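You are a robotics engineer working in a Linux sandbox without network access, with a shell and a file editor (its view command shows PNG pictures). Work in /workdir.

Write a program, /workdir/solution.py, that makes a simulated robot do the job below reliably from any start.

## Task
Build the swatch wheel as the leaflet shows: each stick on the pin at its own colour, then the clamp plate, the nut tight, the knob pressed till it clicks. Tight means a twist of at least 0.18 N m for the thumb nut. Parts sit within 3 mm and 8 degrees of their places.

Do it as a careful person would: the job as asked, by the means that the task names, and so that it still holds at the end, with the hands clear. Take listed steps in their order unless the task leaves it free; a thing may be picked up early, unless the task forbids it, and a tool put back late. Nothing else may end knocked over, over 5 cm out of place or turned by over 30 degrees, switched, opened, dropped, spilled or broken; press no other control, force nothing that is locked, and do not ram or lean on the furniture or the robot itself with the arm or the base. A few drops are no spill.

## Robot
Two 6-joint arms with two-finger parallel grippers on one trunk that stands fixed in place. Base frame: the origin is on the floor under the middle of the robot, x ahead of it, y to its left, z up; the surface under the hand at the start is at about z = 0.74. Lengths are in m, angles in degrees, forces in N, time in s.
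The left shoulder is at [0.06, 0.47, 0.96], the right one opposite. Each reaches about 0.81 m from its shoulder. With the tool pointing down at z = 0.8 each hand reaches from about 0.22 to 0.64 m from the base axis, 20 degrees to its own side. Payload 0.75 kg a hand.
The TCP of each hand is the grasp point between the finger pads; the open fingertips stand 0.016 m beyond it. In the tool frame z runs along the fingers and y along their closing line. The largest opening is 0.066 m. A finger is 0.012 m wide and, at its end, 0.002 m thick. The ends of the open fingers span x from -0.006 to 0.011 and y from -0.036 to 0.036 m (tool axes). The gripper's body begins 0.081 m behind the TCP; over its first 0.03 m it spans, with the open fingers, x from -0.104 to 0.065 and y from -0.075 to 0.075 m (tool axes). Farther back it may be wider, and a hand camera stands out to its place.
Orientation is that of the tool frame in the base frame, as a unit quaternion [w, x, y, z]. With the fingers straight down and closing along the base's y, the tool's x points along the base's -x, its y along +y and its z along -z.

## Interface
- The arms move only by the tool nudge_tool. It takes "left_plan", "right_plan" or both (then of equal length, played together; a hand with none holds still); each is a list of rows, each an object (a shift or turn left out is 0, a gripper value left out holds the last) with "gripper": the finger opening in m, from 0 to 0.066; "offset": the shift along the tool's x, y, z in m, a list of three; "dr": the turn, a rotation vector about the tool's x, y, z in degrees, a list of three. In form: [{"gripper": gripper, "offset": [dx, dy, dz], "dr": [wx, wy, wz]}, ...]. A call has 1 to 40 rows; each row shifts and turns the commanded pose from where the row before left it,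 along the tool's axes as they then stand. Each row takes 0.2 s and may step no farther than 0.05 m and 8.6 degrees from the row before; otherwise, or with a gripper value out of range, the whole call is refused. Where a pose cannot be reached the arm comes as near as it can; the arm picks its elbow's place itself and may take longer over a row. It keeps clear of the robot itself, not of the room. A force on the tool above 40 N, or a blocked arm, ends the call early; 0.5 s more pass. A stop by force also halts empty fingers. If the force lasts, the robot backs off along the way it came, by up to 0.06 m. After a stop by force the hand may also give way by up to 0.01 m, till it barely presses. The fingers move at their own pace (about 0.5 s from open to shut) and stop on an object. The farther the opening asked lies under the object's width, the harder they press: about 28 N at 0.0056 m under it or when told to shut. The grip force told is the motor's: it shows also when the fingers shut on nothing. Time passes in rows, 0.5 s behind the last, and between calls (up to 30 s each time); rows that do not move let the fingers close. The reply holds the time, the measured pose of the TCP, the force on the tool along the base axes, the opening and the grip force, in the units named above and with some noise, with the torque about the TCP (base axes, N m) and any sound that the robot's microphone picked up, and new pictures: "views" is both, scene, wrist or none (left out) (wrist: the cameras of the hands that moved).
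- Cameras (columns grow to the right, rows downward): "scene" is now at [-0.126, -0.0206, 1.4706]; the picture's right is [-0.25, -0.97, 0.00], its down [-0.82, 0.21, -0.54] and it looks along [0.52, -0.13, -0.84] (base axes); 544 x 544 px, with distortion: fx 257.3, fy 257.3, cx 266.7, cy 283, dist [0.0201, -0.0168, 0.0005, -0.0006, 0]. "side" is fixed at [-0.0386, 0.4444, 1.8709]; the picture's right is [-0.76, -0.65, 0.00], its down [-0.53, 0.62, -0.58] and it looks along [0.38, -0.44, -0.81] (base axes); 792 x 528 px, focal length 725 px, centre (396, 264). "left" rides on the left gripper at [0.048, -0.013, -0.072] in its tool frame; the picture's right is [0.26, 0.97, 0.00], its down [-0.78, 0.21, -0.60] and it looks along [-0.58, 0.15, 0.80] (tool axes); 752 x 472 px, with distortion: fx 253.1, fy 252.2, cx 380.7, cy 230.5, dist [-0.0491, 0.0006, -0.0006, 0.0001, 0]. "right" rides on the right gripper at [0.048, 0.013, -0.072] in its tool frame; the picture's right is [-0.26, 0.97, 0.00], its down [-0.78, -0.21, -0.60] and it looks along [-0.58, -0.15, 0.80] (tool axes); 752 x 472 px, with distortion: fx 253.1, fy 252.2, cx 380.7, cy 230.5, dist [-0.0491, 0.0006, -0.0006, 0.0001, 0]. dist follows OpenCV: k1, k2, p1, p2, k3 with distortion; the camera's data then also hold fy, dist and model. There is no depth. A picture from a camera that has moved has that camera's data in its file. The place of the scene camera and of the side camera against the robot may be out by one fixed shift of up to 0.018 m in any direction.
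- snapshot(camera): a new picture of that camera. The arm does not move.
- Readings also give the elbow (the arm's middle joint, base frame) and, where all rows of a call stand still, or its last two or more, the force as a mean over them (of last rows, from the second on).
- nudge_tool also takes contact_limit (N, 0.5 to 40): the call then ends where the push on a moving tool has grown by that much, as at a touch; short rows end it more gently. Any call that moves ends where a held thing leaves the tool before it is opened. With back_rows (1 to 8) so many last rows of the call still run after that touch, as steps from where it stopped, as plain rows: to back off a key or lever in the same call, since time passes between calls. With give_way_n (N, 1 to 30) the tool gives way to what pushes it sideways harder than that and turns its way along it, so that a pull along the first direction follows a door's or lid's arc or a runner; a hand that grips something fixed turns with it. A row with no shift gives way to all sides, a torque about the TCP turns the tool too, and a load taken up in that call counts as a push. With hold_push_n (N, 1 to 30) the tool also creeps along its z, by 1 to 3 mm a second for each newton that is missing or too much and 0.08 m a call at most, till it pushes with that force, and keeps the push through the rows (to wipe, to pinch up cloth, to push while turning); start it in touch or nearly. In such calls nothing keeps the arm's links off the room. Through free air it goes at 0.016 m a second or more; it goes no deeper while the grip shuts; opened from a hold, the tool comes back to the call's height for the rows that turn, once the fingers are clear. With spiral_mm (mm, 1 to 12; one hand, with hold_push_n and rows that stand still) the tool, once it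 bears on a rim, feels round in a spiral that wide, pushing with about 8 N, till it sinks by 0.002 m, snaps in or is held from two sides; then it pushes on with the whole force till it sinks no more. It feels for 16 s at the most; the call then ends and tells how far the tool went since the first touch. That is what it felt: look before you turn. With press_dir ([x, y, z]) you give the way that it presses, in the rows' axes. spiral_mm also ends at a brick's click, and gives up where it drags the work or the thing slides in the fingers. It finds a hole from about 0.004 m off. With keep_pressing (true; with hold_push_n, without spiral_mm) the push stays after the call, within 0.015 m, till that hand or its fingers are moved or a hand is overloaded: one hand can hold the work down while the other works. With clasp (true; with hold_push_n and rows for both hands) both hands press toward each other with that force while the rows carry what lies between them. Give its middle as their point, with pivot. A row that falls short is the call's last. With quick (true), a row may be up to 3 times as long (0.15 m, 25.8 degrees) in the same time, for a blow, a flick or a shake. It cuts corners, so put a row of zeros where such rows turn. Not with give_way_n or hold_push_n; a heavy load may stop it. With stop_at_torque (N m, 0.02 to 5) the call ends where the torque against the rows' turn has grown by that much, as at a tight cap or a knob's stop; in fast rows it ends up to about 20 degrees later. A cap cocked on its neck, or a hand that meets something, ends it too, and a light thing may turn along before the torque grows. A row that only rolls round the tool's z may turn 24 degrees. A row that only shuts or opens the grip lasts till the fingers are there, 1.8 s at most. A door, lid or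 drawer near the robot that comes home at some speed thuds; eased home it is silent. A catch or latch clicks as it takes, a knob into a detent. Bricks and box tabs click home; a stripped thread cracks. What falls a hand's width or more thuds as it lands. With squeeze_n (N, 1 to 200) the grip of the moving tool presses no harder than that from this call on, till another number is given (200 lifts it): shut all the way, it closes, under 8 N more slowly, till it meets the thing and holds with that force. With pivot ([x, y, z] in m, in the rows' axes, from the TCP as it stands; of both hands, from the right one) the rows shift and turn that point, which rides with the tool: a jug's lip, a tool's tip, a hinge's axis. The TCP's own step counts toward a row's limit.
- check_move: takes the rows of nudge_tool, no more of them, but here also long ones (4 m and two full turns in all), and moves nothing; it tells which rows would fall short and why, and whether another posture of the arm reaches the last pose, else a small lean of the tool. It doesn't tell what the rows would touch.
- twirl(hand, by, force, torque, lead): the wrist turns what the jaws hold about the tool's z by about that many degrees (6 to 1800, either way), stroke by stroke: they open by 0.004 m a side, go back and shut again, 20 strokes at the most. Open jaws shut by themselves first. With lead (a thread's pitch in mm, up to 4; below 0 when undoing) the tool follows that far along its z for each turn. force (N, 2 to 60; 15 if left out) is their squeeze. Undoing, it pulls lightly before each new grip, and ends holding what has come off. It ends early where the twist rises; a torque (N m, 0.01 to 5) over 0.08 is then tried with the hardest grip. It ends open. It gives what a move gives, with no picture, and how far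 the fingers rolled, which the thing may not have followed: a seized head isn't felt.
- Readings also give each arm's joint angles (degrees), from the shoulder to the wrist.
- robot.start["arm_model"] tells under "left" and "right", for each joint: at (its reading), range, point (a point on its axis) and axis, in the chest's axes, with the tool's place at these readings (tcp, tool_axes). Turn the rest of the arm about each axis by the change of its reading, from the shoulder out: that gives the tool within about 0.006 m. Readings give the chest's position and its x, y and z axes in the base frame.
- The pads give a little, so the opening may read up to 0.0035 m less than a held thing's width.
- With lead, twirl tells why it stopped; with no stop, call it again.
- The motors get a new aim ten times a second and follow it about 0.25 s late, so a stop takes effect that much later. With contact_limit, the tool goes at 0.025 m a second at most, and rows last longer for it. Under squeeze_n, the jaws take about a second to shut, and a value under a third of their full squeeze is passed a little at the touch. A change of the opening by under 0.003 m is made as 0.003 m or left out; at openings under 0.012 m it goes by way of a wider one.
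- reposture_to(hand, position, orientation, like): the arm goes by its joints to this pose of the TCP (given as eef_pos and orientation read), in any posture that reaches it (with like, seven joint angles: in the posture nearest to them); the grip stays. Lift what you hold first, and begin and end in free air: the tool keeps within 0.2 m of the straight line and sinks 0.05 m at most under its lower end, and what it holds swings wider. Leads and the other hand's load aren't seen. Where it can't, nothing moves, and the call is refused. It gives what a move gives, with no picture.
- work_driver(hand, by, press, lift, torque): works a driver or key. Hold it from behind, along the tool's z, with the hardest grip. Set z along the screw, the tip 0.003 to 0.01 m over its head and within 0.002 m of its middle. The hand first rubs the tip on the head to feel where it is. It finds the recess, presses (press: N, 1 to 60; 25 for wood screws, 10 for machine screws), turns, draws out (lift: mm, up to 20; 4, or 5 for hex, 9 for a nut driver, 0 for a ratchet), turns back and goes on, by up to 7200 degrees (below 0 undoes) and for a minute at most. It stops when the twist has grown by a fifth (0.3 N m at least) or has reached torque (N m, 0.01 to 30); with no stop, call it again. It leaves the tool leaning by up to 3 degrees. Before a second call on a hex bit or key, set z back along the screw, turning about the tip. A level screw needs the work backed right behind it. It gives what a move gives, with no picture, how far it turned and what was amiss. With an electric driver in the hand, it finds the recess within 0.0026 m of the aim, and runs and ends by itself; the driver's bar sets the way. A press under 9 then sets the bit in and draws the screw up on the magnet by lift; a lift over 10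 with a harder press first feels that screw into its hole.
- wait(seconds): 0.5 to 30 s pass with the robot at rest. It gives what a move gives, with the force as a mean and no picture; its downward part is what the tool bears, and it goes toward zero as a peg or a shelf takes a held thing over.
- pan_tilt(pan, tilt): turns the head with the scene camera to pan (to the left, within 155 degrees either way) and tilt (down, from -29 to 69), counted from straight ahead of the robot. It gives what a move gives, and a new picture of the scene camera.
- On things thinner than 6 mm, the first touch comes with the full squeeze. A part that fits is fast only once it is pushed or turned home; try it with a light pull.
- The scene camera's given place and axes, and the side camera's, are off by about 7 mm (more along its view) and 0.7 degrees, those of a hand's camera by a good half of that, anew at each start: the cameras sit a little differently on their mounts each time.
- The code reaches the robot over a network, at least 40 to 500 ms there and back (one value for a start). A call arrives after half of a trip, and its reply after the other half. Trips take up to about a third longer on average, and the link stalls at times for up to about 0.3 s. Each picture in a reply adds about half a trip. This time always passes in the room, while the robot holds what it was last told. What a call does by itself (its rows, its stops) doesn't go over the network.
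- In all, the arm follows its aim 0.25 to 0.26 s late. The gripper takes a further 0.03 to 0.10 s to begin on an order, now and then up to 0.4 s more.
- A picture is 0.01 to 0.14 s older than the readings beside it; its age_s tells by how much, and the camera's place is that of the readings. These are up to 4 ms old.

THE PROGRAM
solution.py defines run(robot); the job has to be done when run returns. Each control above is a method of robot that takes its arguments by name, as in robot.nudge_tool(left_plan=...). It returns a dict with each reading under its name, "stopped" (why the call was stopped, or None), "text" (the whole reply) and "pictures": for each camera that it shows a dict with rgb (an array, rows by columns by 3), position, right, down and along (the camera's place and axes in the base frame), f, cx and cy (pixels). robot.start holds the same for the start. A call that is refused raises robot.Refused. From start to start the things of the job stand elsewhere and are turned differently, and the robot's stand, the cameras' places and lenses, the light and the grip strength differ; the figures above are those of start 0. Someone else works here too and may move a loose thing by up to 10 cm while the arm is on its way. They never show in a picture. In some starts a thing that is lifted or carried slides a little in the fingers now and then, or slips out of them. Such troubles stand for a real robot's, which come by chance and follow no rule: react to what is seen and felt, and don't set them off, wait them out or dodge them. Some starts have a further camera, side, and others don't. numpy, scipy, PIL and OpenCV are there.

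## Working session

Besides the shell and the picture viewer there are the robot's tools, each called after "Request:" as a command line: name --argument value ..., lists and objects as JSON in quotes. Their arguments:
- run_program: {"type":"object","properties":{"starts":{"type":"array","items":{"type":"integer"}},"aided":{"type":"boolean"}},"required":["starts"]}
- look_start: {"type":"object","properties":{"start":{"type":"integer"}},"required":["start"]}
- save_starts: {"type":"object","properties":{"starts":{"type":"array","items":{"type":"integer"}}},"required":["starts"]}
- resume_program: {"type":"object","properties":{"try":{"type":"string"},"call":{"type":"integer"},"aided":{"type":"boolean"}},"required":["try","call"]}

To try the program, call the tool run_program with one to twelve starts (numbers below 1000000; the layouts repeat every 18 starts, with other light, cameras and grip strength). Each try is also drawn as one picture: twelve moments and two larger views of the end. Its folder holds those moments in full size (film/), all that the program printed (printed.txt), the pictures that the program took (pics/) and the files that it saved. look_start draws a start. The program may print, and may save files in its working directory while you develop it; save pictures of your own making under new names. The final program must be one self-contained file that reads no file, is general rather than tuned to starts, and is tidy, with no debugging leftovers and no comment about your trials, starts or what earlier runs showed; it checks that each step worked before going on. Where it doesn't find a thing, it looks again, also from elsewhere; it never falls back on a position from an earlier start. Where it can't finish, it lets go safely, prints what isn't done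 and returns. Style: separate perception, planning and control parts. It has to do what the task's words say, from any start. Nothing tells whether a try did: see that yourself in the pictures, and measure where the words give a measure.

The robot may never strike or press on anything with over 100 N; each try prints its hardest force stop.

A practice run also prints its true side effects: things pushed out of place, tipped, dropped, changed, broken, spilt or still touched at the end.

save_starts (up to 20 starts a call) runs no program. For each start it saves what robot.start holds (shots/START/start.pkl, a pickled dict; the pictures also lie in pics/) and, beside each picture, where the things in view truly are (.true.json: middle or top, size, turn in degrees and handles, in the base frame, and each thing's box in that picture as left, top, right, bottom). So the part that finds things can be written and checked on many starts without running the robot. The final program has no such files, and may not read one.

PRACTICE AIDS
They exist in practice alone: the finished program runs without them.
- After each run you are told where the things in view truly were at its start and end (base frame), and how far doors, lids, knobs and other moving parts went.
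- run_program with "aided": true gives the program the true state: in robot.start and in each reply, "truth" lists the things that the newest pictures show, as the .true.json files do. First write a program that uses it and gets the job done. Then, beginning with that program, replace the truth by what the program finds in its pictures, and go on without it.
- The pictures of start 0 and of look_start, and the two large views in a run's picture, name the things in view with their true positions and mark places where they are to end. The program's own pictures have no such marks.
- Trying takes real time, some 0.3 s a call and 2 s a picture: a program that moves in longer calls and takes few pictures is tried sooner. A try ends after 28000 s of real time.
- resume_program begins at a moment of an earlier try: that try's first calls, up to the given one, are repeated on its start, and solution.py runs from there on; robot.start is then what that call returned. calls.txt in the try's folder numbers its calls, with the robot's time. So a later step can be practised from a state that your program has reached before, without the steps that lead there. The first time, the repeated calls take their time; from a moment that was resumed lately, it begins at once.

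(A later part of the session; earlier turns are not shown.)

```bash
cd /workdir && cat src/a_geometry.py src/b_parts.py src/c1_view.py
```

```text
import copy
from contextlib import suppress
from itertools import product
from typing import NamedTuple

import cv2
import numpy as np
from scipy.spatial.transform import Rotation

MM = 0.001
UP = np.array([0.0, 0.0, 1.0])


# ======================================================================================
# Geometry: poses are 4 x 4 matrices, lengths in metres, angles in degrees
# ======================================================================================

def pose(rotation=np.eye(3), position=(0, 0, 0)):
    t = np.eye(4)
    t[:3, :3], t[:3, 3] = rotation, position
    return t


def shift(x=0.0, y=0.0, z=0.0):
    return pose(position=(x, y, z))


def rot(vector):
    return Rotation.from_rotvec(vector, degrees=True).as_matrix()


def turn(x=0.0, y=0.0, z=0.0):
    return pose(rot([x, y, z]))


def rotvec(rotation):
    return Rotation.from_matrix(rotation[:3, :3]).as_rotvec(degrees=True)


def inverse(t):
    return pose(t[:3, :3].T, -t[:3, :3].T @ t[:3, 3])


def apply(t, points):
    return np.asarray(points, float) @ t[:3, :3].T + t[:3, 3]


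def norm(v):
    return np.linalg.norm(v, axis=-1)


def unit(v):
    return v / np.maximum(norm(v), 1e-12)[..., None]


def wrap(angle):
    return (angle + 180.0) % 360.0 - 180.0


def heading(v):
    return float(np.degrees(np.arctan2(v[1], v[0])))


def polar(radius, angle, z=0.0):
    radius, angle, z = np.broadcast_arrays(radius, np.radians(angle), z)
    return np.stack([radius * np.cos(angle), radius * np.sin(angle), z], -1).astype(float)


def flat(position, yaw=0.0):
    """The pose of a level thing."""
    return pose(rot([0, 0, yaw]), position)


def righting(normal):
    """The smallest rotation that brings a direction upright."""
    axis = np.cross(normal, UP)
    return rot(unit(axis) * np.degrees(np.arctan2(norm(axis), normal[2])))


def tilt_of(t):
    return float(np.degrees(np.arccos(np.clip(t[2, 2], -1, 1))))


def difference(a, b):
    """Shift and rotation vector, in the base axes, that lead from pose b to pose a."""
    return a[:3, 3] - b[:3, 3], rotvec(a[:3, :3] @ b[:3, :3].T)


def displaced(t, move, rotation=(0, 0, 0)):
    return pose(rot(rotation) @ t[:3, :3], t[:3, 3] + move)


def raised(t, height):
    return displaced(t, UP * height)


def quaternion_pose(position, q):
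    return pose(Rotation.from_quat([q[1], q[2], q[3], q[0]]).as_matrix(), position)




# ======================================================================================
# The parts and the hand, each in its own frame
# ======================================================================================

TABLE = 0.74
BOARD = TABLE + 6 * MM
RAILS = TABLE + 16 * MM

# The wheel's origin is the middle of the hub's top; x points at the red sector, and the
# other colours follow clockwise. The leaflet puts the sticks on in this order, five a step.
COLOURS = {
    "red": (190, 20, 30), "orange": (235, 110, 25), "yellow": (235, 205, 40), "green": (40, 150, 60),
    "teal": (20, 150, 145), "blue": (25, 65, 185), "purple": (95, 30, 135), "pink": (235, 105, 165),
    "brown": (95, 50, 35), "black": (30, 30, 30),
}
PALETTE = np.array(list(COLOURS.values()))
WHITE, LIT_WHITE = 215, 185     # a shaft's white beside these colours, and in the full light of a balanced picture
HUB_HEIGHT = TABLE + 43 * MM
HUB_RADIUS, RIM_INNER, RIM_OUTER = 38.8 * MM, 70.1 * MM, 81.5 * MM
SECTOR_FLOOR, SECTOR_INNER, SECTOR_OUTER, SECTOR_HALF = -8.1 * MM, 41.4 * MM, 68 * MM, 15.0
PIN_CIRCLE, PIN_HEIGHT = 32 * MM, 7.5 * MM
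POST_RADIUS, POST_HEIGHT = 3 * MM, 46 * MM

# A stick's origin is the middle of its hole on the underside; x points at the nail.
STICK_WIDTH, STICK_THICKNESS, STICK_HOLE = 11.3 * MM, 3 * MM, 2.75 * MM
STICK_END, NAIL_START, NAIL_TIP, NAIL_WIDTH = -8.5 * MM, 49.9 * MM, 82.5 * MM, 18 * MM

# The round parts have their origins in the middle of their undersides.
PLATE_RADIUS, PLATE_THICKNESS, BOSS_RADIUS, PLATE_HEIGHT = 40 * MM, 7.5 * MM, 11 * MM, 19.5 * MM
NUT_RADIUS, NUT_HEIGHT, BORE = 14 * MM, 12 * MM, 3 * MM
KNOB_RADIUS, KNOB_GIRDLE, KNOB_HEIGHT = 12 * MM, 16 * MM, 24 * MM
KNOB_RINGS = np.array([(7.9, 0), (7.9, 9.6), (12, 12.8), (12, 18.3), (6.1, 24)]) * MM     # radius and height

# The heights of their undersides over the hub; the nut's thread takes at NUT_START.
PLATE_SEAT = 4 * MM
NUT_START, NUT_SEAT = 30 * MM, PLATE_SEAT + PLATE_HEIGHT
KNOB_SEAT = 38 * MM
TIGHT = 0.18            # N m

# A finger, from the inner face of the one on the tool's +y side: the tip's corners on the camera's
# side and on the far side, and the directions of the two edges that rise from them.
TIP_NEAR, TIP_FAR = np.array([8.8, 0, 16]) * MM, np.array([-0.9, 0, 16]) * MM
TIP_THICKNESS = np.array([0, 2.39, 0]) * MM
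EDGE_NEAR, EDGE_FAR = np.array([5.81, 13.49, -30]) * MM, np.array([-11.1, 3.12, -30]) * MM
WIDE_OPEN = 0.066
GRIP = shift(4 * MM, 0, 9 * MM)     # about where the pads bear on a part


def seat(colour):
    """Where the stick of a colour belongs on the wheel."""
    return turn(z=-36.0 * list(COLOURS).index(colour)) @ shift(PIN_CIRCLE)


# ======================================================================================
# Perception: pictures, and the fitting of known outlines to them
# ======================================================================================

def camera_pose(picture):
    axes = np.array([picture["right"], picture["down"], picture["along"]]).T
    return pose(Rotation.from_matrix(axes).as_matrix(), picture["position"])


def hue_and_light(rgb):
    """A colour space in which shade counts for little."""
    root = np.sqrt(np.maximum(rgb, 0) / 255 + 0.02, dtype=np.float32)
    light = root.mean(-1, keepdims=True)
    return np.concatenate([2 * (root - light), 0.5 * light], -1)


class View:
    """A picture, the place it was taken from, and the outlines of what is known to block the sight."""

    def __init__(self, picture, place, gain=1.0):
        self.rgb, self.brightest = (picture["rgb"] * gain).astype(np.float32), 255 * gain
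        self.white, self.hues = self.rgb.min(2), hue_and_light(self.rgb)
        self.place, self.eye = place, place[:3, 3]
        self.focal = np.array([picture["f"], picture.get("fy", picture["f"])])
        self.centre = np.array([picture["cx"], picture["cy"]])
        self.distortion = picture.get("dist", (0, 0, 0, 0, 0))
        self.screens = []

    def _slopes(self, points):
        local = (points - self.eye) @ self.place[:3, :3]
        return np.clip(local[..., :2] / np.maximum(local[..., 2:], 1e-3), -30, 30)

    def _pixels(self, slopes):
        x, y = slopes[..., 0], slopes[..., 1]
        k1, k2, p1, p2, k3 = self.distortion
        r = np.minimum(x * x + y * y, 6.0)
        scale = 1 + r * (k1 + r * (k2 + r * k3))
        bent = [x * scale + 2 * p1 * x * y + p2 * (r + 2 * x * x), y * scale + 2 * p2 * x * y + p1 * (r + 2 * y * y)]
        return np.stack(bent, -1) * self.focal + self.centre

    def project(self, points):
        return self._pixels(self._slopes(points))

    def placed(self, place):
        view = copy.copy(self)
        view.place, view.eye = place, place[:3, 3]
        return view

    def behind(self, *solids):
        """The same view, less what these convex solids (sets of points) hide."""
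        view = copy.copy(self)
        view.screens = list(self.screens)
        for solid in solids:
            corners = cv2.convexHull(self._slopes(solid).astype(np.float32))[:, 0].astype(float)
            normals = unit(np.roll(corners, -1, 0) - corners) @ [[0, -1], [1, 0]]
            view.screens.append((normals, (normals * corners).sum(1)))
        return view

    def sees(self, points, margin=2.0):
        slopes = self._slopes(points)
        pixels = self._pixels(slopes)
        seen = ((pixels > margin) & (pixels < np.array(self.white.shape[::-1]) - 1 - margin)).all(-1)
        for normals, offsets in self.screens:
            seen &= (slopes @ normals.T - offsets).max(-1) > margin / self.focal[0]
        return seen

    @staticmethod
    def sample(image, pixels):
        grid = pixels.reshape(-1, pixels.shape[-2], 2).astype(np.float32)
        values = cv2.remap(image, grid[..., 0], grid[..., 1], cv2.INTER_LINEAR, borderMode=cv2.BORDER_REPLICATE)
        return values.reshape(pixels.shape[:-1] + image.shape[2:])

    def colours(self, points):
        return self.sample(self.rgb, self.project(points))

    def plan(self, centre, span, step):
        """The level plane through a point as seen from above: its points, their colours, and which are seen."""
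        offsets = np.arange(-span, span + step / 2, step)
        points = centre + np.stack(np.broadcast_arrays(offsets[:, None], offsets, 0.0), -1)
        return points, self.colours(points), self.sees(points)

    def lay_out(self, t, edges):
        """The pixels of the edges of a thing at a pose, and the directions along and across them."""
        points, tangents, rises = edges
        pixels = self.project(apply(t, points))
        along, rise = (self.project(apply(t, points + 1e-4 * way)) - pixels for way in (tangents, rises))
        across = unit(along) @ [[0, 1], [-1, 0]]
        return pixels, unit(along), across * np.where((across * rise).sum(1) < 0, -1, 1)[:, None]

    def find_edges(self, channel, t, edges, reach):
        """Looks across each edge for the channel's steepest rise, or steepest change if it has several layers."""
        pixels, along, across = self.lay_out(t, edges)
        steps = np.arange(-reach - 1, reach + 1.01, 0.25)
        lines = pixels[:, None] + steps[:, None] * across[:, None]
        profiles = np.mean([self.sample(channel, lines + k * along[:, None]) for k in (-1, 0, 1)], 0)
        slopes, steps = profiles[:, 8:] - profiles[:, :-8], steps[4:-4]
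        slopes = cv2.blur(norm(slopes) if slopes.ndim == 3 else slopes, (3, 1))
        peaks = (slopes[:, 1:-1] >= slopes[:, :-2]) & (slopes[:, 1:-1] > slopes[:, 2:])
        best = 1 + (slopes[:, 1:-1] * peaks * np.exp(-0.5 * (steps[1:-1] / reach) ** 2)).argmax(1)
        rows = np.arange(len(pixels))
        before, top, after = (slopes[rows, best + k] for k in (-1, 0, 1))
        offsets = steps[best] + 0.25 * np.clip(0.5 * (before - after) / (before - 2 * top + after - 1e-9), -1, 1)
        return pixels + offsets[:, None] * across, across, peaks[rows, best - 1] * top


def level_edges(points, rises):
    """Edges that run level: their points, their directions, and the directions in which the channel rises."""
    rises = np.broadcast_to(rises, points.shape)
    return np.stack([points, np.cross(rises, UP), rises])


def straight_edge(start, end, rise, count):
    points = np.linspace(start, end, count)
    return np.stack(np.broadcast_arrays(points, unit(points[-1] - points[0]), np.array(rise, float)))


def round_edge(radius, z, outward, angles=np.arange(0, 360, 10)):
    return level_edges(polar(radius, angles, z), polar(outward, angles))


def joined(edges):
    return np.concatenate(edges, axis=1)


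def silhouette(solids, eye, spacing):
    """The outer edges of convex solids that overlap, seen from a point; the channel rises inward."""
    frame, cones, edges = righting(eye), [], []
    for solid in solids:
        local = (solid - eye) @ frame.T
        corners = solid[cv2.convexHull((local[:, :2] / -local[:, 2:]).astype(np.float32), returnPoints=False)[:, 0]]
        following = np.roll(corners, -1, 0)
        inward = np.cross(following - eye, corners - eye)
        counts = (norm(inward) / norm(eye) / spacing).astype(int)
        cones.append(unit(inward))
        edges += [straight_edge(a, b, rise, count + 2)[:, 1:-1]
                  for a, b, rise, count in zip(corners, following, cones[-1], counts)]
    edges = joined(edges)
    covers = sum(((edges[0] - eye) @ cone.T).min(1) > -0.4 * MM for cone in cones)
    return edges[:, covers == 1]


class Fit(NamedTuple):
    pose: np.ndarray
    support: float          # the share of the visible outline that was found
    count: int              # how many points of it were found
    merit: float            # strong edges on the outline count for it, and their lack against it


def merit_of(strength, contrast):
    return np.minimum(strength / (8 * contrast), 1) - 0.4


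def fit_outline(view, channel, contrast, outline, guess, doubt, reaches=(8, 5, 3, 2, 2), prior=None):
    """Moves a thing till its outline lies on the picture's edges.

    outline gives the edges seen from a point in the thing's frame; doubt is how far the
    thing may be from the prior pose, as shifts and turns about its own axes.
    """
    prior, t = guess if prior is None else prior, guess
    nudges = [pose(rot(np.degrees(d[3:])), d[:3]) for d in 1e-5 * np.eye(6)]
    scale = np.r_[doubt[:3], np.radians(doubt[3:])]
    for reach in reaches:
        edges = outline(apply(inverse(t), view.eye))
        edges = edges[:, view.sees(apply(t, edges[0]), reach + 1)]
        if edges.shape[1] < 6:
            return Fit(t, 0.0, 0, 0.0)
        pixels, across, strength = view.find_edges(channel, t, edges, reach)
        trust = (strength > contrast) * np.minimum(strength / (4 * contrast), 1)

        def misses(at):
            return ((view.project(apply(at, edges[0])) - pixels) * across).sum(1)

        for _ in range(4):
            miss = misses(t)
            jacobian = np.stack([(misses(t @ nudge) - miss) / 1e-5 for nudge in nudges], 1) * scale
            weights = trust / (1 + (4 * miss / reach) ** 2) ** 1.5 / (0.35 * reach) ** 2
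            away = inverse(prior) @ t
            away = np.r_[away[:3, 3], np.radians(rotvec(away))] / scale
            normal = jacobian.T @ (jacobian * weights[:, None]) + np.eye(6)
            step = -np.linalg.solve(normal, jacobian.T @ (weights * miss) + away) * scale
            t = t @ pose(rot(np.degrees(step[3:])), step[:3])
    close = (trust > 0) & (np.abs(misses(t)) < 0.9)
    merit = merit_of(strength, contrast / np.exp(-misses(t) ** 2 / 2).clip(1e-6)).sum()
    return Fit(t, float(close.mean()), int(close.sum()), float(merit))


def peaks_of(score, count, radius):
    """Row and column of the highest separate peaks."""
    size = 2 * radius + 1
    rows, columns = np.nonzero((score == cv2.dilate(score, np.ones((size, size)))) & (score > 0))
    order = np.argsort(-score[rows, columns])[:count]
    return list(zip(rows[order], columns[order]))


# ---- The hand's own fingers ----------------------------------------------------------

def finger_solids(gap):
    """The fingers and their bulky roots as convex solids in the tool frame."""
    near = TIP_NEAR + TIP_THICKNESS
    blade = np.array([TIP_NEAR, near, TIP_FAR, near + 2 * EDGE_NEAR, TIP_FAR + 2.4 * EDGE_FAR,
                      TIP_NEAR + 2.1 * EDGE_NEAR * [1, 0.23, 1]])
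    root = np.array([(x, y, z) for x in (-60, 19) for y in (16, 70) for z in (-30, -58)]) * MM
    return [(solid + [0, gap / 2, 0]) * [1, side, 1] for side in (-1, 1) for solid in (blade, root)]


def finger_outline(gap):
    near, edges = TIP_NEAR + TIP_THICKNESS, []
    for start, end, outward, count in ((TIP_NEAR, TIP_FAR, (0, -0.3, 1), 6),
                                       (TIP_FAR, TIP_FAR + EDGE_FAR, (-1, -0.3, 0.5), 12),
                                       (near, near + EDGE_NEAR, (1, 0.3, 0.5), 12)):
        edge = straight_edge(start + 0.1 * (end - start), start + 0.85 * (end - start), outward, count)
        edge[0, :, 1] += gap / 2
        edges += [edge, edge * [1, -1, 1]]
    return joined(edges)


def true_mount(picture, mount, gap):
    """Where the camera really sits in the tool frame, from the look of the fingers; None if they are unclear."""
    view = View(picture, mount)
    light, edges = view.rgb.max(2), finger_outline(gap)
    grid = np.arange(-12, 12.1, 1.5) * MM
    shifts = np.stack(np.meshgrid(grid, grid, grid), -1).reshape(-1, 1, 3)
    inside, outside = (view.sample(np.log(light + 30), view.project(edges[0] + side * MM * edges[2] + shifts))
                       for side in (-1, 1))
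    guess = shift(*shifts[np.minimum(outside - inside, 0.6).mean(1).argmax(), 0])
    fit = fit_outline(view, light, 12, lambda eye: edges, guess, [0.01] * 3 + [0.7] * 3, (5, 4, 3, 2, 2))
    return inverse(fit.pose) @ mount if fit.support > 0.75 else None


def white_balance(picture, place):
    """Gains that make the bare table a standard grey."""
    view = View(picture, place)
    _, colours, seen = view.plan(np.array([0.36, place[1, 3] / 2, TABLE]), 0.12, 0.004)
    colours = colours[seen]
    light = colours.mean(1)
    return np.array([128, 132, 134]) / np.median(colours[light > 0.6 * np.percentile(light, 80)], 0)
```

```bash
cd /workdir && cat src/e_arm.py
```

```text
# ======================================================================================
# Control: one arm with its hand and camera
# ======================================================================================

class Mishap(Exception):
    """A step went wrong in a way that another attempt may mend."""


class Refusal(Mishap):
    """The robot did not take a call, and nothing moved."""


class Arm:
    """Moves are given as true tool poses.

    The joints stick within a dead band, so each command leads its goal by what the joints
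    trail in that direction. The readings are off by some millimetres and turned by a few
    degrees; that offset and that skew are measured from what the camera sees.
    """

    TRAIL = np.array([[-0.1, -2.6, -0.7, -0.2, -0.2, -0.25], [0.1, -0.45, 0.0, 0.25, 0.15, 0.25]])
    DRIFT = np.array([0.15, 0.9, 0.4, 0.3, 0.3, 0.3])
    RUN_UP = np.array([0.6, 0.9, 1.3, 0.9, -1.6, 1.2])
    GIVE = np.array([0, 0.22, 0.1, 0, 0, 0])        # for each newton that the hand presses down

    def __init__(self, robot, side):
        self.robot, self.side, self.sign = robot, side, 1 if side == "left" else -1
        self.held, self.hold, self.heard_click = None, None, False
        self.kin = Kinematics(robot.start, side)
        self.offset, self.skew, self.levelled_at = np.zeros(3), np.zeros(3), None
        self.gain, self.trail = 1.0, self.TRAIL.copy()
        self._read(robot.start)
        self.aim = self.reading
        self.mount = inverse(self.reading) @ camera_pose(robot.start["pictures"][side])

    # ---- Readings

    def _read(self, reply):
        self.reading = quaternion_pose(reply[self.side + "_eef_pos"], reply[self.side + "_orientation"])
        angles = np.array(reply[self.side + "_joint angles"])[self.kin.JOINTS]
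        q = self.kin.solve(self.reading, angles)
        self.q = q if q is not None and np.abs(q - angles).max() < 3 else angles
        self.gap = reply[self.side + "_finger_gap"]
        self.squeeze = reply[self.side + "_grasp_force"]
        self.push = -np.dot(reply[self.side + "_force"], self.reading[:3, 2])
        self.twist = -np.dot(reply[self.side + "_ft_torque"], self.reading[:3, 2])

    def _skew_at(self, position):
        return rot([0, 0, self.kin.bearing(position)]) @ self.skew

    @property
    def pose(self):
        return displaced(self.reading, self.offset, self._skew_at(self.reading[:3, 3]))

    def as_read(self, t):
        return displaced(t, -self.offset, -self._skew_at(t[:3, 3] - self.offset))

    @property
    def skew_doubt(self):
        """The skew holds only about the posture in which it was measured."""
        change = np.inf if self.levelled_at is None else norm((self.q - self.levelled_at)[1:5])
        return min(0.2 + (change / 35) ** 2, 5.0)

    def level_by(self, fit):
        """Corrects the skew by a thing that is known to stand level, and gives that thing's pose anew."""
        in_tool = inverse(self.pose) @ fit.pose
        self.skew += rot([0, 0, -self.kin.bearing(self.reading[:3, 3])]) @ rotvec(righting(fit.pose[:3, 2]))
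        if fit.count >= 120 and fit.support > 0.7:
            self.levelled_at = self.q
        t = self.pose @ in_tool
        return flat(t[:3, 3], heading(t[:3, 0]))

    def align(self, tool, seen, true):
        """Corrects the readings by a thing that was seen from a tool pose, and whose true pose is given."""
        yaw = UP * difference(true, seen)[1]
        self.skew += yaw
        self.offset += true[:3, 3] - apply(displaced(tool, 0, yaw) @ inverse(tool), seen[:3, 3])

    def room(self, t):
        return self.kin.room(self.as_read(t))

    def call(self, name, **arguments):
        try:
            reply = getattr(self.robot, name)(**arguments)
        except self.robot.Refused as refusal:
            raise Refusal(f"{name} was refused: {refusal}") from None
        if self.side + "_eef_pos" in reply:
            self._read(reply)
        if reply["stopped"] or "out of reach" in reply["text"]:
            self.aim = self.reading
        self.heard_click |= any(sound in str(reply.get("heard")) for sound in ("snap", "click"))
        return reply

    def picture(self):
        return self.call("snapshot", camera=self.side)["pictures"][self.side]

    def look(self):
        t = self.pose
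        view = View(self.picture(), t @ self.mount, self.gain)
        return view.behind(*(apply(t, solid) for solid in finger_solids(self.gap)))

    def as_now(self, view):
        """The latest view, placed by the skew as it has been corrected since."""
        return view.placed(self.pose @ self.mount)

    # ---- Moves

    def _joints_for(self, t):
        """The posture for a pose; a joint that would go a little beyond its stop stays there."""
        q = self.kin.posture(self.as_read(t))
        if q is None or norm(q - np.clip(q, *self.kin.range.T)) > 3:
            raise Mishap("a place is out of reach")
        return np.clip(q, *self.kin.range.T)

    def _line(self, start, end, step):
        """Postures that take the tool straight from one posture to another."""
        a, b = self.kin.forward(start), self.kin.forward(end)
        rolled = self.kin.forward(np.r_[end[:5], start[5]])
        swing = abs(end[5] - start[5]) + norm(difference(rolled, a)[1])
        count = int(np.ceil(max(norm(b[:3, 3] - a[:3, 3]) / step, swing / 8.0, 1)))
        path = []
        for share in np.arange(1, count) / count:
            q = start + share * (end - start)
            straight = self.kin.solve(pose(self.kin.forward(q)[:3, :3], a[:3, 3] + share * (b - a)[:3, 3]), q)
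            path.append(q if straight is None else straight)
        return path + [end]

    def _rows(self, commands):
        rows = []
        for command in commands:
            move, rotation = difference(command, self.aim)
            count = int(np.ceil(max(norm(move) / 0.049, norm(rotation) / 8.5, 1)))
            for _ in range(count):
                before, self.aim = self.aim, displaced(self.aim, move / count, rotation / count)
                step = inverse(before) @ self.aim
                rows.append({"offset": step[:3, 3].tolist(), "dr": rotvec(step).tolist()})
        return rows

    def send(self, rows, **options):
        for first in range(0, len(rows), 40):
            reply = self.call("nudge_tool", **{self.side + "_plan": rows[first:first + 40]}, **options)
            if reply["stopped"]:
                raise Mishap(reply["stopped"])
        return reply

    def _drive(self, path, gap=None):
        """Runs through postures; where a joint turns about, its slack is taken up first."""
        q, commands = self.q, []
        commanded = self.kin.solve(self.aim, q)
        lead = self.trail.mean(0) if commanded is None else commanded - q
        for goal in path:
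            step = goal - q
            needed = np.where(np.abs(step) > 0.03, np.where(step > 0, self.trail[1], self.trail[0]), lead)
            if not commands and np.abs(needed - lead).max() > 0.5:
                commands.append(q + lead + 0.85 * (needed - lead))
            q, lead = goal, needed
            commands.append(q + lead)
        limits = self.kin.range + [0.05, -0.05]
        rows = self._rows([self.kin.forward(np.clip(c, limits[:, 0], limits[:, 1])) for c in commands])
        if gap is not None:
            rows[0]["gripper"] = gap
        return self.send(rows + [{}])

    def _path(self, targets, step):
        path = [self.q]
        for target in targets:
            path += self._line(path[-1], self._joints_for(target), step)
        return path[1:]

    def move(self, *targets, step=0.04, gap=None):
        """Goes straight from target to target."""
        return self._drive(self._path(targets, step), gap)

    def nudge(self, move, step=0.004, **options):
        """Shifts the command as it stands, so that the joints stay loaded as they are."""
        count = int(np.ceil(norm(move) / step))
        return self.send(self._rows([displaced(self.aim, move * k / count) for k in range(1, count + 1)]) + [{}],
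                         **options)

    def lower(self, target, point=(0, 0, 0), push=5 * MM):
        """Comes down the last of the way in steps, and tells how far short it stayed; push limits the pressing."""
        allowed = self.miss(target, point)[2] + push
        for share in (0.7, 1.0, 1.0):
            height = self.miss(target, point)[2]
            step = min(max(share * height, height - 3 * MM), allowed)
            if height < MM or step < 0.5 * MM or self.push > 14:
                break
            self.nudge(-UP * step)
            allowed -= step
        return self.miss(target, point)[2]

    def feel_down(self, target, point=(0, 0, 0)):
        """Comes down in short steps to a height, or till it touches lightly."""
        free, height = max(self.push, 2.5), self.miss(target, point)[2]
        for _ in range(int(height / (1.8 * MM)) + 5):
            self.nudge(-UP * 1.8 * MM)
            before, height = height, self.miss(target, point)[2]
            if height < 0.5 * MM or (before - height < MM and self.push > free + 2.5):
                break

    def relax(self):
        """Takes the command back to where the arm is, so that it barely presses."""
        self.send(self._rows([self.kin.forward(self.q + self.trail.mean(0))]) + [{}])

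    def bear_down(self, force):
        """Presses down by the shoulder and the elbow alone, since the other joints would push sideways."""
        lead = np.where(self.GIVE, self.trail[1] + force * self.GIVE, self.trail.mean(0))
        self.send(self._rows([self.kin.forward(self.q + lead)]) + [{}])

    def press(self, point, most, shove=0.0):
        """Pushes a point of the tool down harder step by step, till a click is heard or a force is reached.

        If it has not clicked by then, a shove follows; the stop on force is its normal end.
        """
        start = self.pose
        with suppress(Mishap):
            for _ in range(14):
                if self.heard_click or self.push > most:
                    break
                self.nudge(-UP * 4 * MM - 0.5 * self.miss(start, point) * [1, 1, 0], step=0.005)
            if shove and not self.heard_click:
                self.nudge(-UP * shove, step=shove / 2)
        self.relax()

    def roll(self, angle, **options):
        """Turns the wrist alone, clockwise as seen from above; tells whether it went all the way."""
        aim, start, count = self.aim, self.q[5], int(np.ceil(max(abs(angle), 1) / 24))
        self.aim = aim @ turn(z=angle)
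        rows = [{"dr": [0, 0, angle / count]}] * count + [{}]
        stopped = self.call("nudge_tool", **{self.side + "_plan": rows}, **options)["stopped"]
        if stopped:
            self.send(self._rows([aim @ turn(z=self.q[5] - start)]))
        return not stopped

    def rise(self, height):
        self.move(raised(self.pose, height), step=0.015)

    def fly(self, target):
        """Goes up to the travel height, and over to above the target."""
        move, rotation = difference(target, self.pose)
        if norm(move[:2]) < 0.025 and norm(rotation) < 12 and self.pose[2, 3] > target[2, 3] - 0.01:
            return
        if self.pose[2, 3] < TRAVEL_HEIGHT - 0.01:
            self.move(raised(self.pose, min(0.03, TRAVEL_HEIGHT - self.pose[2, 3])), overhead(self, self.pose))
        self.swing(overhead(self, target))

    def swing(self, target):
        """Goes by the joints through free air; this also makes the commanded pose known exactly."""
        q = self._joints_for(target)
        command = self.kin.forward(q + self.trail[(q > self.q).astype(int), np.arange(6)])
        x, y, z, w = Rotation.from_matrix(command[:3, :3]).as_quat()
        try:
            reply = self.call("reposture_to", hand=self.side, position=command[:3, 3].tolist(),
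                              orientation=[w, x, y, z], like=np.insert(q, 2, 0.0).tolist())
        except Refusal:
            self.move(target)
            return
        if reply["stopped"]:
            raise Mishap(reply["stopped"])
        self.aim = command

    def arrive(self, target, via=(), gap=None, step=0.04):
        """Comes to a pose with each joint from its own fixed side, which makes the end repeatable."""
        goal = self._joints_for(target)
        start = goal - self.RUN_UP
        start[5] = np.clip(start[5], *self.kin.range[5])
        path = self._path(via, step)
        path += self._line(path[-1] if path else self.q, start - 0.2 * self.RUN_UP * [1, 1, 1, 1, 1, 0], step)
        self._drive(path + [start, start + 0.4 * self.RUN_UP, start + 0.75 * self.RUN_UP, goal], gap)
        used = (self.RUN_UP > 0).astype(int), np.arange(6)
        change = self.trail[used] - self.TRAIL[used] + 0.3 * np.clip(goal - self.q, -0.6, 0.6)
        self.trail[used] = self.TRAIL[used] + np.clip(change, -self.DRIFT, self.DRIFT)

    def miss(self, target, point=(0, 0, 0)):
        """How far a point of the tool is from where it would be at the target."""
        return apply(self.pose, point) - apply(target, point)

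    def settle(self, target, within, point=(0, 0, 0), tries=5, **options):
        """Arrives again and again, till a point of the tool is that near its place sideways."""
        for _ in range(tries):
            self.arrive(target, **options)
            options = {}
            miss = self.miss(target, point)
            if norm(miss[:2]) < within and abs(miss[2]) < within + MM:
                break

    # ---- Fingers

    def open(self, gap):
        self.held = None
        for _ in range(4):
            self.send([{"gripper": gap}])
            if abs(self.gap - gap) < 2 * MM:
                return
        raise Mishap("the fingers do not open")

    def close(self):
        self.send([{"gripper": 0.0}], squeeze_n=200)
        for _ in range(3):
            if self.squeeze < 10:
                self.send([{}])

    def ease_grip(self):
        self.send([{}], squeeze_n=5)

    def grips(self, width):
        return -max(4.5 * MM, width / 4.5) < self.gap - width < 2.5 * MM and self.squeeze > 10
```

```bash
cd /workdir && cat src/f_bench.py
```

```text
# ======================================================================================
# Control: finding, taking and moving things
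# ======================================================================================

STICKS = [Stick(colour) for colour in COLOURS]
PLATE, NUT, KNOB = Plate(), Nut(), Knob()
PARTS = STICKS + [PLATE, NUT, KNOB]


class Bench:
    """Both arms, and what is known of the things on the table. One arm works while the other is parked."""

    def __init__(self, robot):
        self.robot = robot
        self.arms = [Arm(robot, side) for side in ("left", "right")]
        self.working = None
        self.wheel = flat([0.56, 0.0, HUB_HEIGHT])
        self.wheel_known = False
        self.fitted = []        # the names of the parts on the wheel
        self.lying = {}         # the poses of the loose parts, as last seen
        self.hints = {}         # where to begin the search for a part that has gone astray

    def other(self, arm):
        return self.arms[1 - self.arms.index(arm)]

    def holder(self, part):
        return next((arm for arm in self.arms if arm.held is part), None)

    def nearer_arm(self, point):
        return min(self.arms, key=lambda arm: norm(point - arm.kin.shoulder))

    def travel(self, arm, target):
        if target is None:
            raise Mishap("a place is out of reach")
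        if self.working is self.other(arm):
            self.working.fly(parking(self.working))
        self.working = arm
        arm.fly(target)

    def calibrate(self):
        """Measures each camera's place on its hand and the colour of its light, over the bare table."""
        for arm in sorted(self.arms, key=lambda arm: -arm.sign * arm.pose[1, 3]):
            nominal, mounts = arm.mount, [true_mount(self.robot.start["pictures"][arm.side], arm.mount, arm.gap)]
            arm.open(WIDE_OPEN)
            for y, yaw in ((0.33, 90), (0.4, 120), (0.3, 60)):
                arm.swing(fingers_down([0.33, y * arm.sign, 0.86], yaw * arm.sign))
                picture = arm.picture()
                mounts.append(true_mount(picture, nominal, arm.gap))
                if mounts[-1] is not None:
                    break
            arm.mount = ([nominal] + [mount for mount in mounts if mount is not None])[-1]
            arm.gain = white_balance(picture, arm.pose @ arm.mount)
            arm.fly(parking(arm))

    # ---- The wheel

    def sight_wheel(self, arm, view):
        """Brings the wheel's pose up to date from a view; tells whether it was seen."""
        if arm.held:
            view = view.behind(*arm.held.solids(arm.pose @ arm.hold))
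        fit = find_wheel(view, self.wheel, self.fitted, arm.skew_doubt, self.wheel_known)
        self.wheel_known = fit is not None
        if self.wheel_known:
            self.wheel = arm.level_by(fit)
        return self.wheel_known

    def locate_wheel(self, arm=None):
        """Looks at the wheel with an arm's camera, and searches for it if it is not where it was."""
        for index, spot in enumerate([self.wheel[:3, 3]] + search_spots(self.wheel[:3, 3])):
            spot = np.r_[spot[:2], self.wheel[2, 3]]
            looker = arm if arm and index == 0 else self.nearer_arm(spot)
            target = viewpoint(looker, spot, 0.21)
            if target is not None:
                self.travel(looker, target)
                self.wheel = flat(spot, heading(self.wheel[:3, 0]))
                if self.sight_wheel(looker, looker.look()):
                    return
        raise Mishap("the wheel is nowhere to be seen")

    def see_wheel(self, arm, view=None):
        """Looks at the wheel from where the arm stands, and else from elsewhere; tells whether it had stayed put."""
        before = self.wheel
        if not self.sight_wheel(arm, view or arm.look()):
            self.locate_wheel(arm)
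            return False
        move, rotation = difference(self.wheel, before)
        return norm(move[:2]) < 0.012 and abs(rotation[2]) < 8

    def views_of_wheel(self, arm):
        """Views that show the wheel: from where the arm stands, then from side after side."""
        for swivel in (None, 0, 90, -90):
            if swivel is not None:
                target = viewpoint(arm, self.wheel[:3, 3], 0.19, swivel)
                if target is None:
                    continue
                self.travel(arm, target)
            view = arm.look()
            if self.sight_wheel(arm, view):
                yield arm.as_now(view)
            elif swivel is not None:
                self.locate_wheel(arm)

    def align_arms(self):
        """Corrects the readings so that both arms see the wheel at one place, and at its true height."""
        sights = []
        for arm in self.arms + self.arms[:1]:
            self.locate_wheel(arm)
            sights.append((self.working, self.working.pose, self.wheel))
        (_, _, first), (one, _, second), (other, _, third) = sights
        if one is other or norm((first - third)[:3, 3]) > 6 * MM:
            raise Mishap("the wheel has moved")
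        move, rotation = difference(third, second)
        self.wheel = displaced(second, move / 2, rotation / 2)
        self.wheel[2, 3] = HUB_HEIGHT
        for arm, tool, seen in sights[1:]:
            arm.align(tool, seen, self.wheel)

    def move_wheel(self, goal):
        """Draws or turns the wheel toward a pose; slowly if it carries anything."""
        first = self.nearer_arm(self.wheel[:3, 3])
        for arm in (first, self.other(first)):
            grip, width = wheel_grip(arm, self.wheel, goal, self.fitted)
            if grip is not None and not arm.held:
                break
        else:
            raise Mishap("the wheel stands out of reach")
        self.travel(arm, grip)
        arm.move(raised(grip, HOVER + 0.005), gap=0.05)
        before = self.wheel
        if not self.see_wheel(arm):
            return
        grip = self.wheel @ inverse(before) @ grip
        arm.move(raised(grip, HOVER), gap=width + 0.024)
        arm.move(grip, step=0.015)
        arm.close()
        if arm.grips(width):
            start, wheel, route = arm.pose, self.wheel, drag_route(arm, self.wheel, goal)
            try:
                arm.move(*route, step=0.004 if self.fitted else 0.013)
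                arm.nudge(-0.6 * arm.miss(route[-1]) * [1, 1, 0])
            finally:
                moved = arm.pose @ inverse(start) @ wheel
                self.wheel, self.wheel_known = flat(np.r_[moved[:2, 3], wheel[2, 3]], heading(moved[:3, 0])), False
        arm.open(width + 0.024)
        arm.rise(HOVER + 0.005)
        arm.open(WIDE_OPEN)
        self.see_wheel(arm)

    def present_wheel(self, tasks, wanted=0):
        """Brings the wheel clear of the boards, and as far as may be to where the arms have room for the tasks."""
        for moves in range(8):
            if not self.wheel_known:
                self.locate_wheel()
            clear = self.fitted or -0.012 < self.wheel[0, 3] - BENCH < 0.04
            room = room_for(tasks, self.wheel) if clear else -1.0
            if room > (wanted if moves < 4 else 0):
                return
            place = bench_place(tasks, self.wheel)
            if clear and (place is None or room_for(tasks, place) < max(room, 0) + 1):
                return
            if place is None:
                place = flat([BENCH, 0, self.wheel[2, 3]], heading(self.wheel[:3, 0]))
            self.move_wheel(drag_goal(self.wheel, place))
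        if not clear:
            raise Mishap("the wheel cannot be drawn out")

    # ---- Loose parts

    def is_loose(self, part, t):
        """False for what is drawn on the leaflet behind the work, for the wheel's own sectors, and for the
        sticks on their pins."""
        seats = [self.wheel @ seat(name) for name in self.fitted if name in COLOURS and isinstance(part, Stick)]
        taken = any(norm(s[:2, 3] - t[:2, 3]) < 0.012 and norm(difference(s, t)[1]) < 15 for s in seats)
        inside = norm((t - self.wheel)[:2, 3]) < SECTOR_OUTER and t[2, 3] < HUB_HEIGHT - 0.015
        return not taken and not inside and t[0, 3] < 0.69 and TABLE - 0.025 < t[2, 3] < HUB_HEIGHT + 0.04

    def sight(self, part, view, near, span):
        """Notes where a loose part lies if a view shows it; tells whether it does."""
        levels = [near[2]] + ([HUB_HEIGHT + 3 * MM] if norm((near - self.wheel[:3, 3])[:2]) < span + 0.06 else [])
        for level in levels:
            fit = part.find(view, np.r_[near[:2], level], span)
            if fit and self.is_loose(part, fit.pose):
                self.lying[part] = fit.pose
                return True
        return False

    def sight_at_seat(self, arm, part, view):
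        """The same for a stick that was left at its pin, where it does not stand out from the wheel."""
        there = isinstance(part, Stick) and norm((self.lying[part] - self.wheel @ seat(part.name))[:3, 3]) < 0.02
        seen = there and self.sight_wheel(arm, view) and stick_at_seat(arm.as_now(view), self.wheel, part)
        if seen:
            self.lying[part] = seen[0]
        return bool(seen)

    def locate(self, part):
        """Looks from place after place till the part is found, and notes other parts on the way."""
        first = [self.hints[part]] if part in self.hints else supply_spots(part)
        for swivel in (0, 70):
            for spot in first + search_spots(np.mean(first, 0)):
                if part in self.lying:
                    return
                arm = self.nearer_arm(spot)
                target = viewpoint(arm, spot, 0.22, swivel * arm.sign)
                if target is None:
                    continue
                self.travel(arm, target)
                view = arm.look()
                for sought in PARTS:
                    if sought not in self.lying and sought.name not in self.fitted and not self.holder(sought):
                        self.sight(sought, view, spot, 0.15)
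        if part not in self.lying:
            raise Mishap(f"the {part} is nowhere to be seen")

    def forget(self, part, place):
        self.lying.pop(part, None)
        self.hints[part] = np.r_[place[:2], BOARD]

    def may_be_on_wheel(self, part):
        """Whether a part has left the hand about the wheel, on purpose or by slipping out."""
        gone = part in self.hints and part not in self.lying and not self.holder(part)
        return gone and norm((self.hints[part] - self.wheel[:3, 3])[:2]) < 0.15

    def note_fitted(self, part, fitted):
        self.fitted = [name for name in self.fitted if name != part.name] + [part.name] * fitted
        self.forget(part, self.wheel[:3, 3])

    def taker(self, part):
        """The arm that is to take a part."""
        self.locate(part)
        first = self.nearer_arm(self.lying[part][:3, 3])
        for arm in (first, self.other(first)):
            if grips_for(arm, part, self.lying[part]):
                return arm
        self.forget(part, self.lying[part][:3, 3])
        raise Mishap(f"the {part} lies out of reach")

    def approach(self, arm, part):
        """Hovers over a part till it is seen where the hand expects it, and gives the grip."""
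        for _ in range(4):
            place = self.lying[part][:3, 3]
            grip = grip_for(arm, part, self.lying[part], self.wheel)
            self.travel(arm, grip)
            arm.arrive(raised(grip, HOVER), gap=WIDE_OPEN)
            view = arm.look()
            seen = self.sight_at_seat(arm, part, view)
            if not (seen or self.sight(part, view, place, 0.03) or self.sight(part, view, place, 0.13)):
                break
            anew = grip_for(arm, part, self.lying[part], self.wheel)
            if anew is not None and norm(anew[:3, 3] - grip[:3, 3]) < 0.015 and norm(difference(anew, grip)[1]) < 12:
                return anew
        self.forget(part, place)
        raise Mishap(f"the {part} is not where it was")

    def take(self, arm, part):
        grip = self.approach(arm, part)
        lying = self.lying[part]
        arm.settle(raised(grip, 0.018), 1.6 * MM, tries=3, gap=part.opening)
        if arm.lower(grip, push=3 * MM) > 2 * MM:
            arm.relax()
        arm.close()
        above_pads = isinstance(part, Stick) and arm.gap < part.width - 2.1 * MM
        if above_pads or not arm.grips(part.width):
            arm.open(part.opening)
            arm.rise(HOVER)
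            raise Mishap(f"the fingers missed the {part}")
        arm.held, arm.hold = part, expected_hold(part, arm.pose, lying)
        self.forget(part, lying[:3, 3])
        arm.rise(0.03)
        self.check_hold(arm, arm.look())

    def check_hold(self, arm, view, touched=False):
        """Measures anew how the part sits in the fingers, where it may have slid or tipped."""
        part = arm.held
        if not arm.grips(part.width):
            raise Mishap(f"the {part} has slipped out")
        hold = held_pose(view, part, arm.pose, arm.hold, touched)
        if hold is not None:
            arm.hold = hold

    def set_down(self, arm):
        """Lays what the hand holds on a free spot of the table, close to its arm."""
        part = arm.held
        others = np.array([t[:3, 3] for t in self.lying.values()] + [self.wheel[:3, 3]])
        spots = [np.array([x, y * arm.sign, TABLE]) for x, y in ((0.37, 0.27), (0.36, 0.36), (0.28, 0.24))]
        spot = max(spots, key=lambda spot: min(norm((others - spot)[:, :2]).min(), 0.08))
        target = roomiest(arm, upright_holds(arm, spot, arm.hold))
        self.travel(arm, target)
        target = raised(target, max(TABLE - apply(target, [TIP_NEAR, TIP_FAR])[:, 2].min(), 0))
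        arm.arrive(raised(target, 0.015))
        arm.feel_down(raised(target, -8 * MM))
        arm.relax()
        self.lying[part] = arm.pose @ arm.hold
        arm.open(part.opening)
        arm.rise(HOVER)
```

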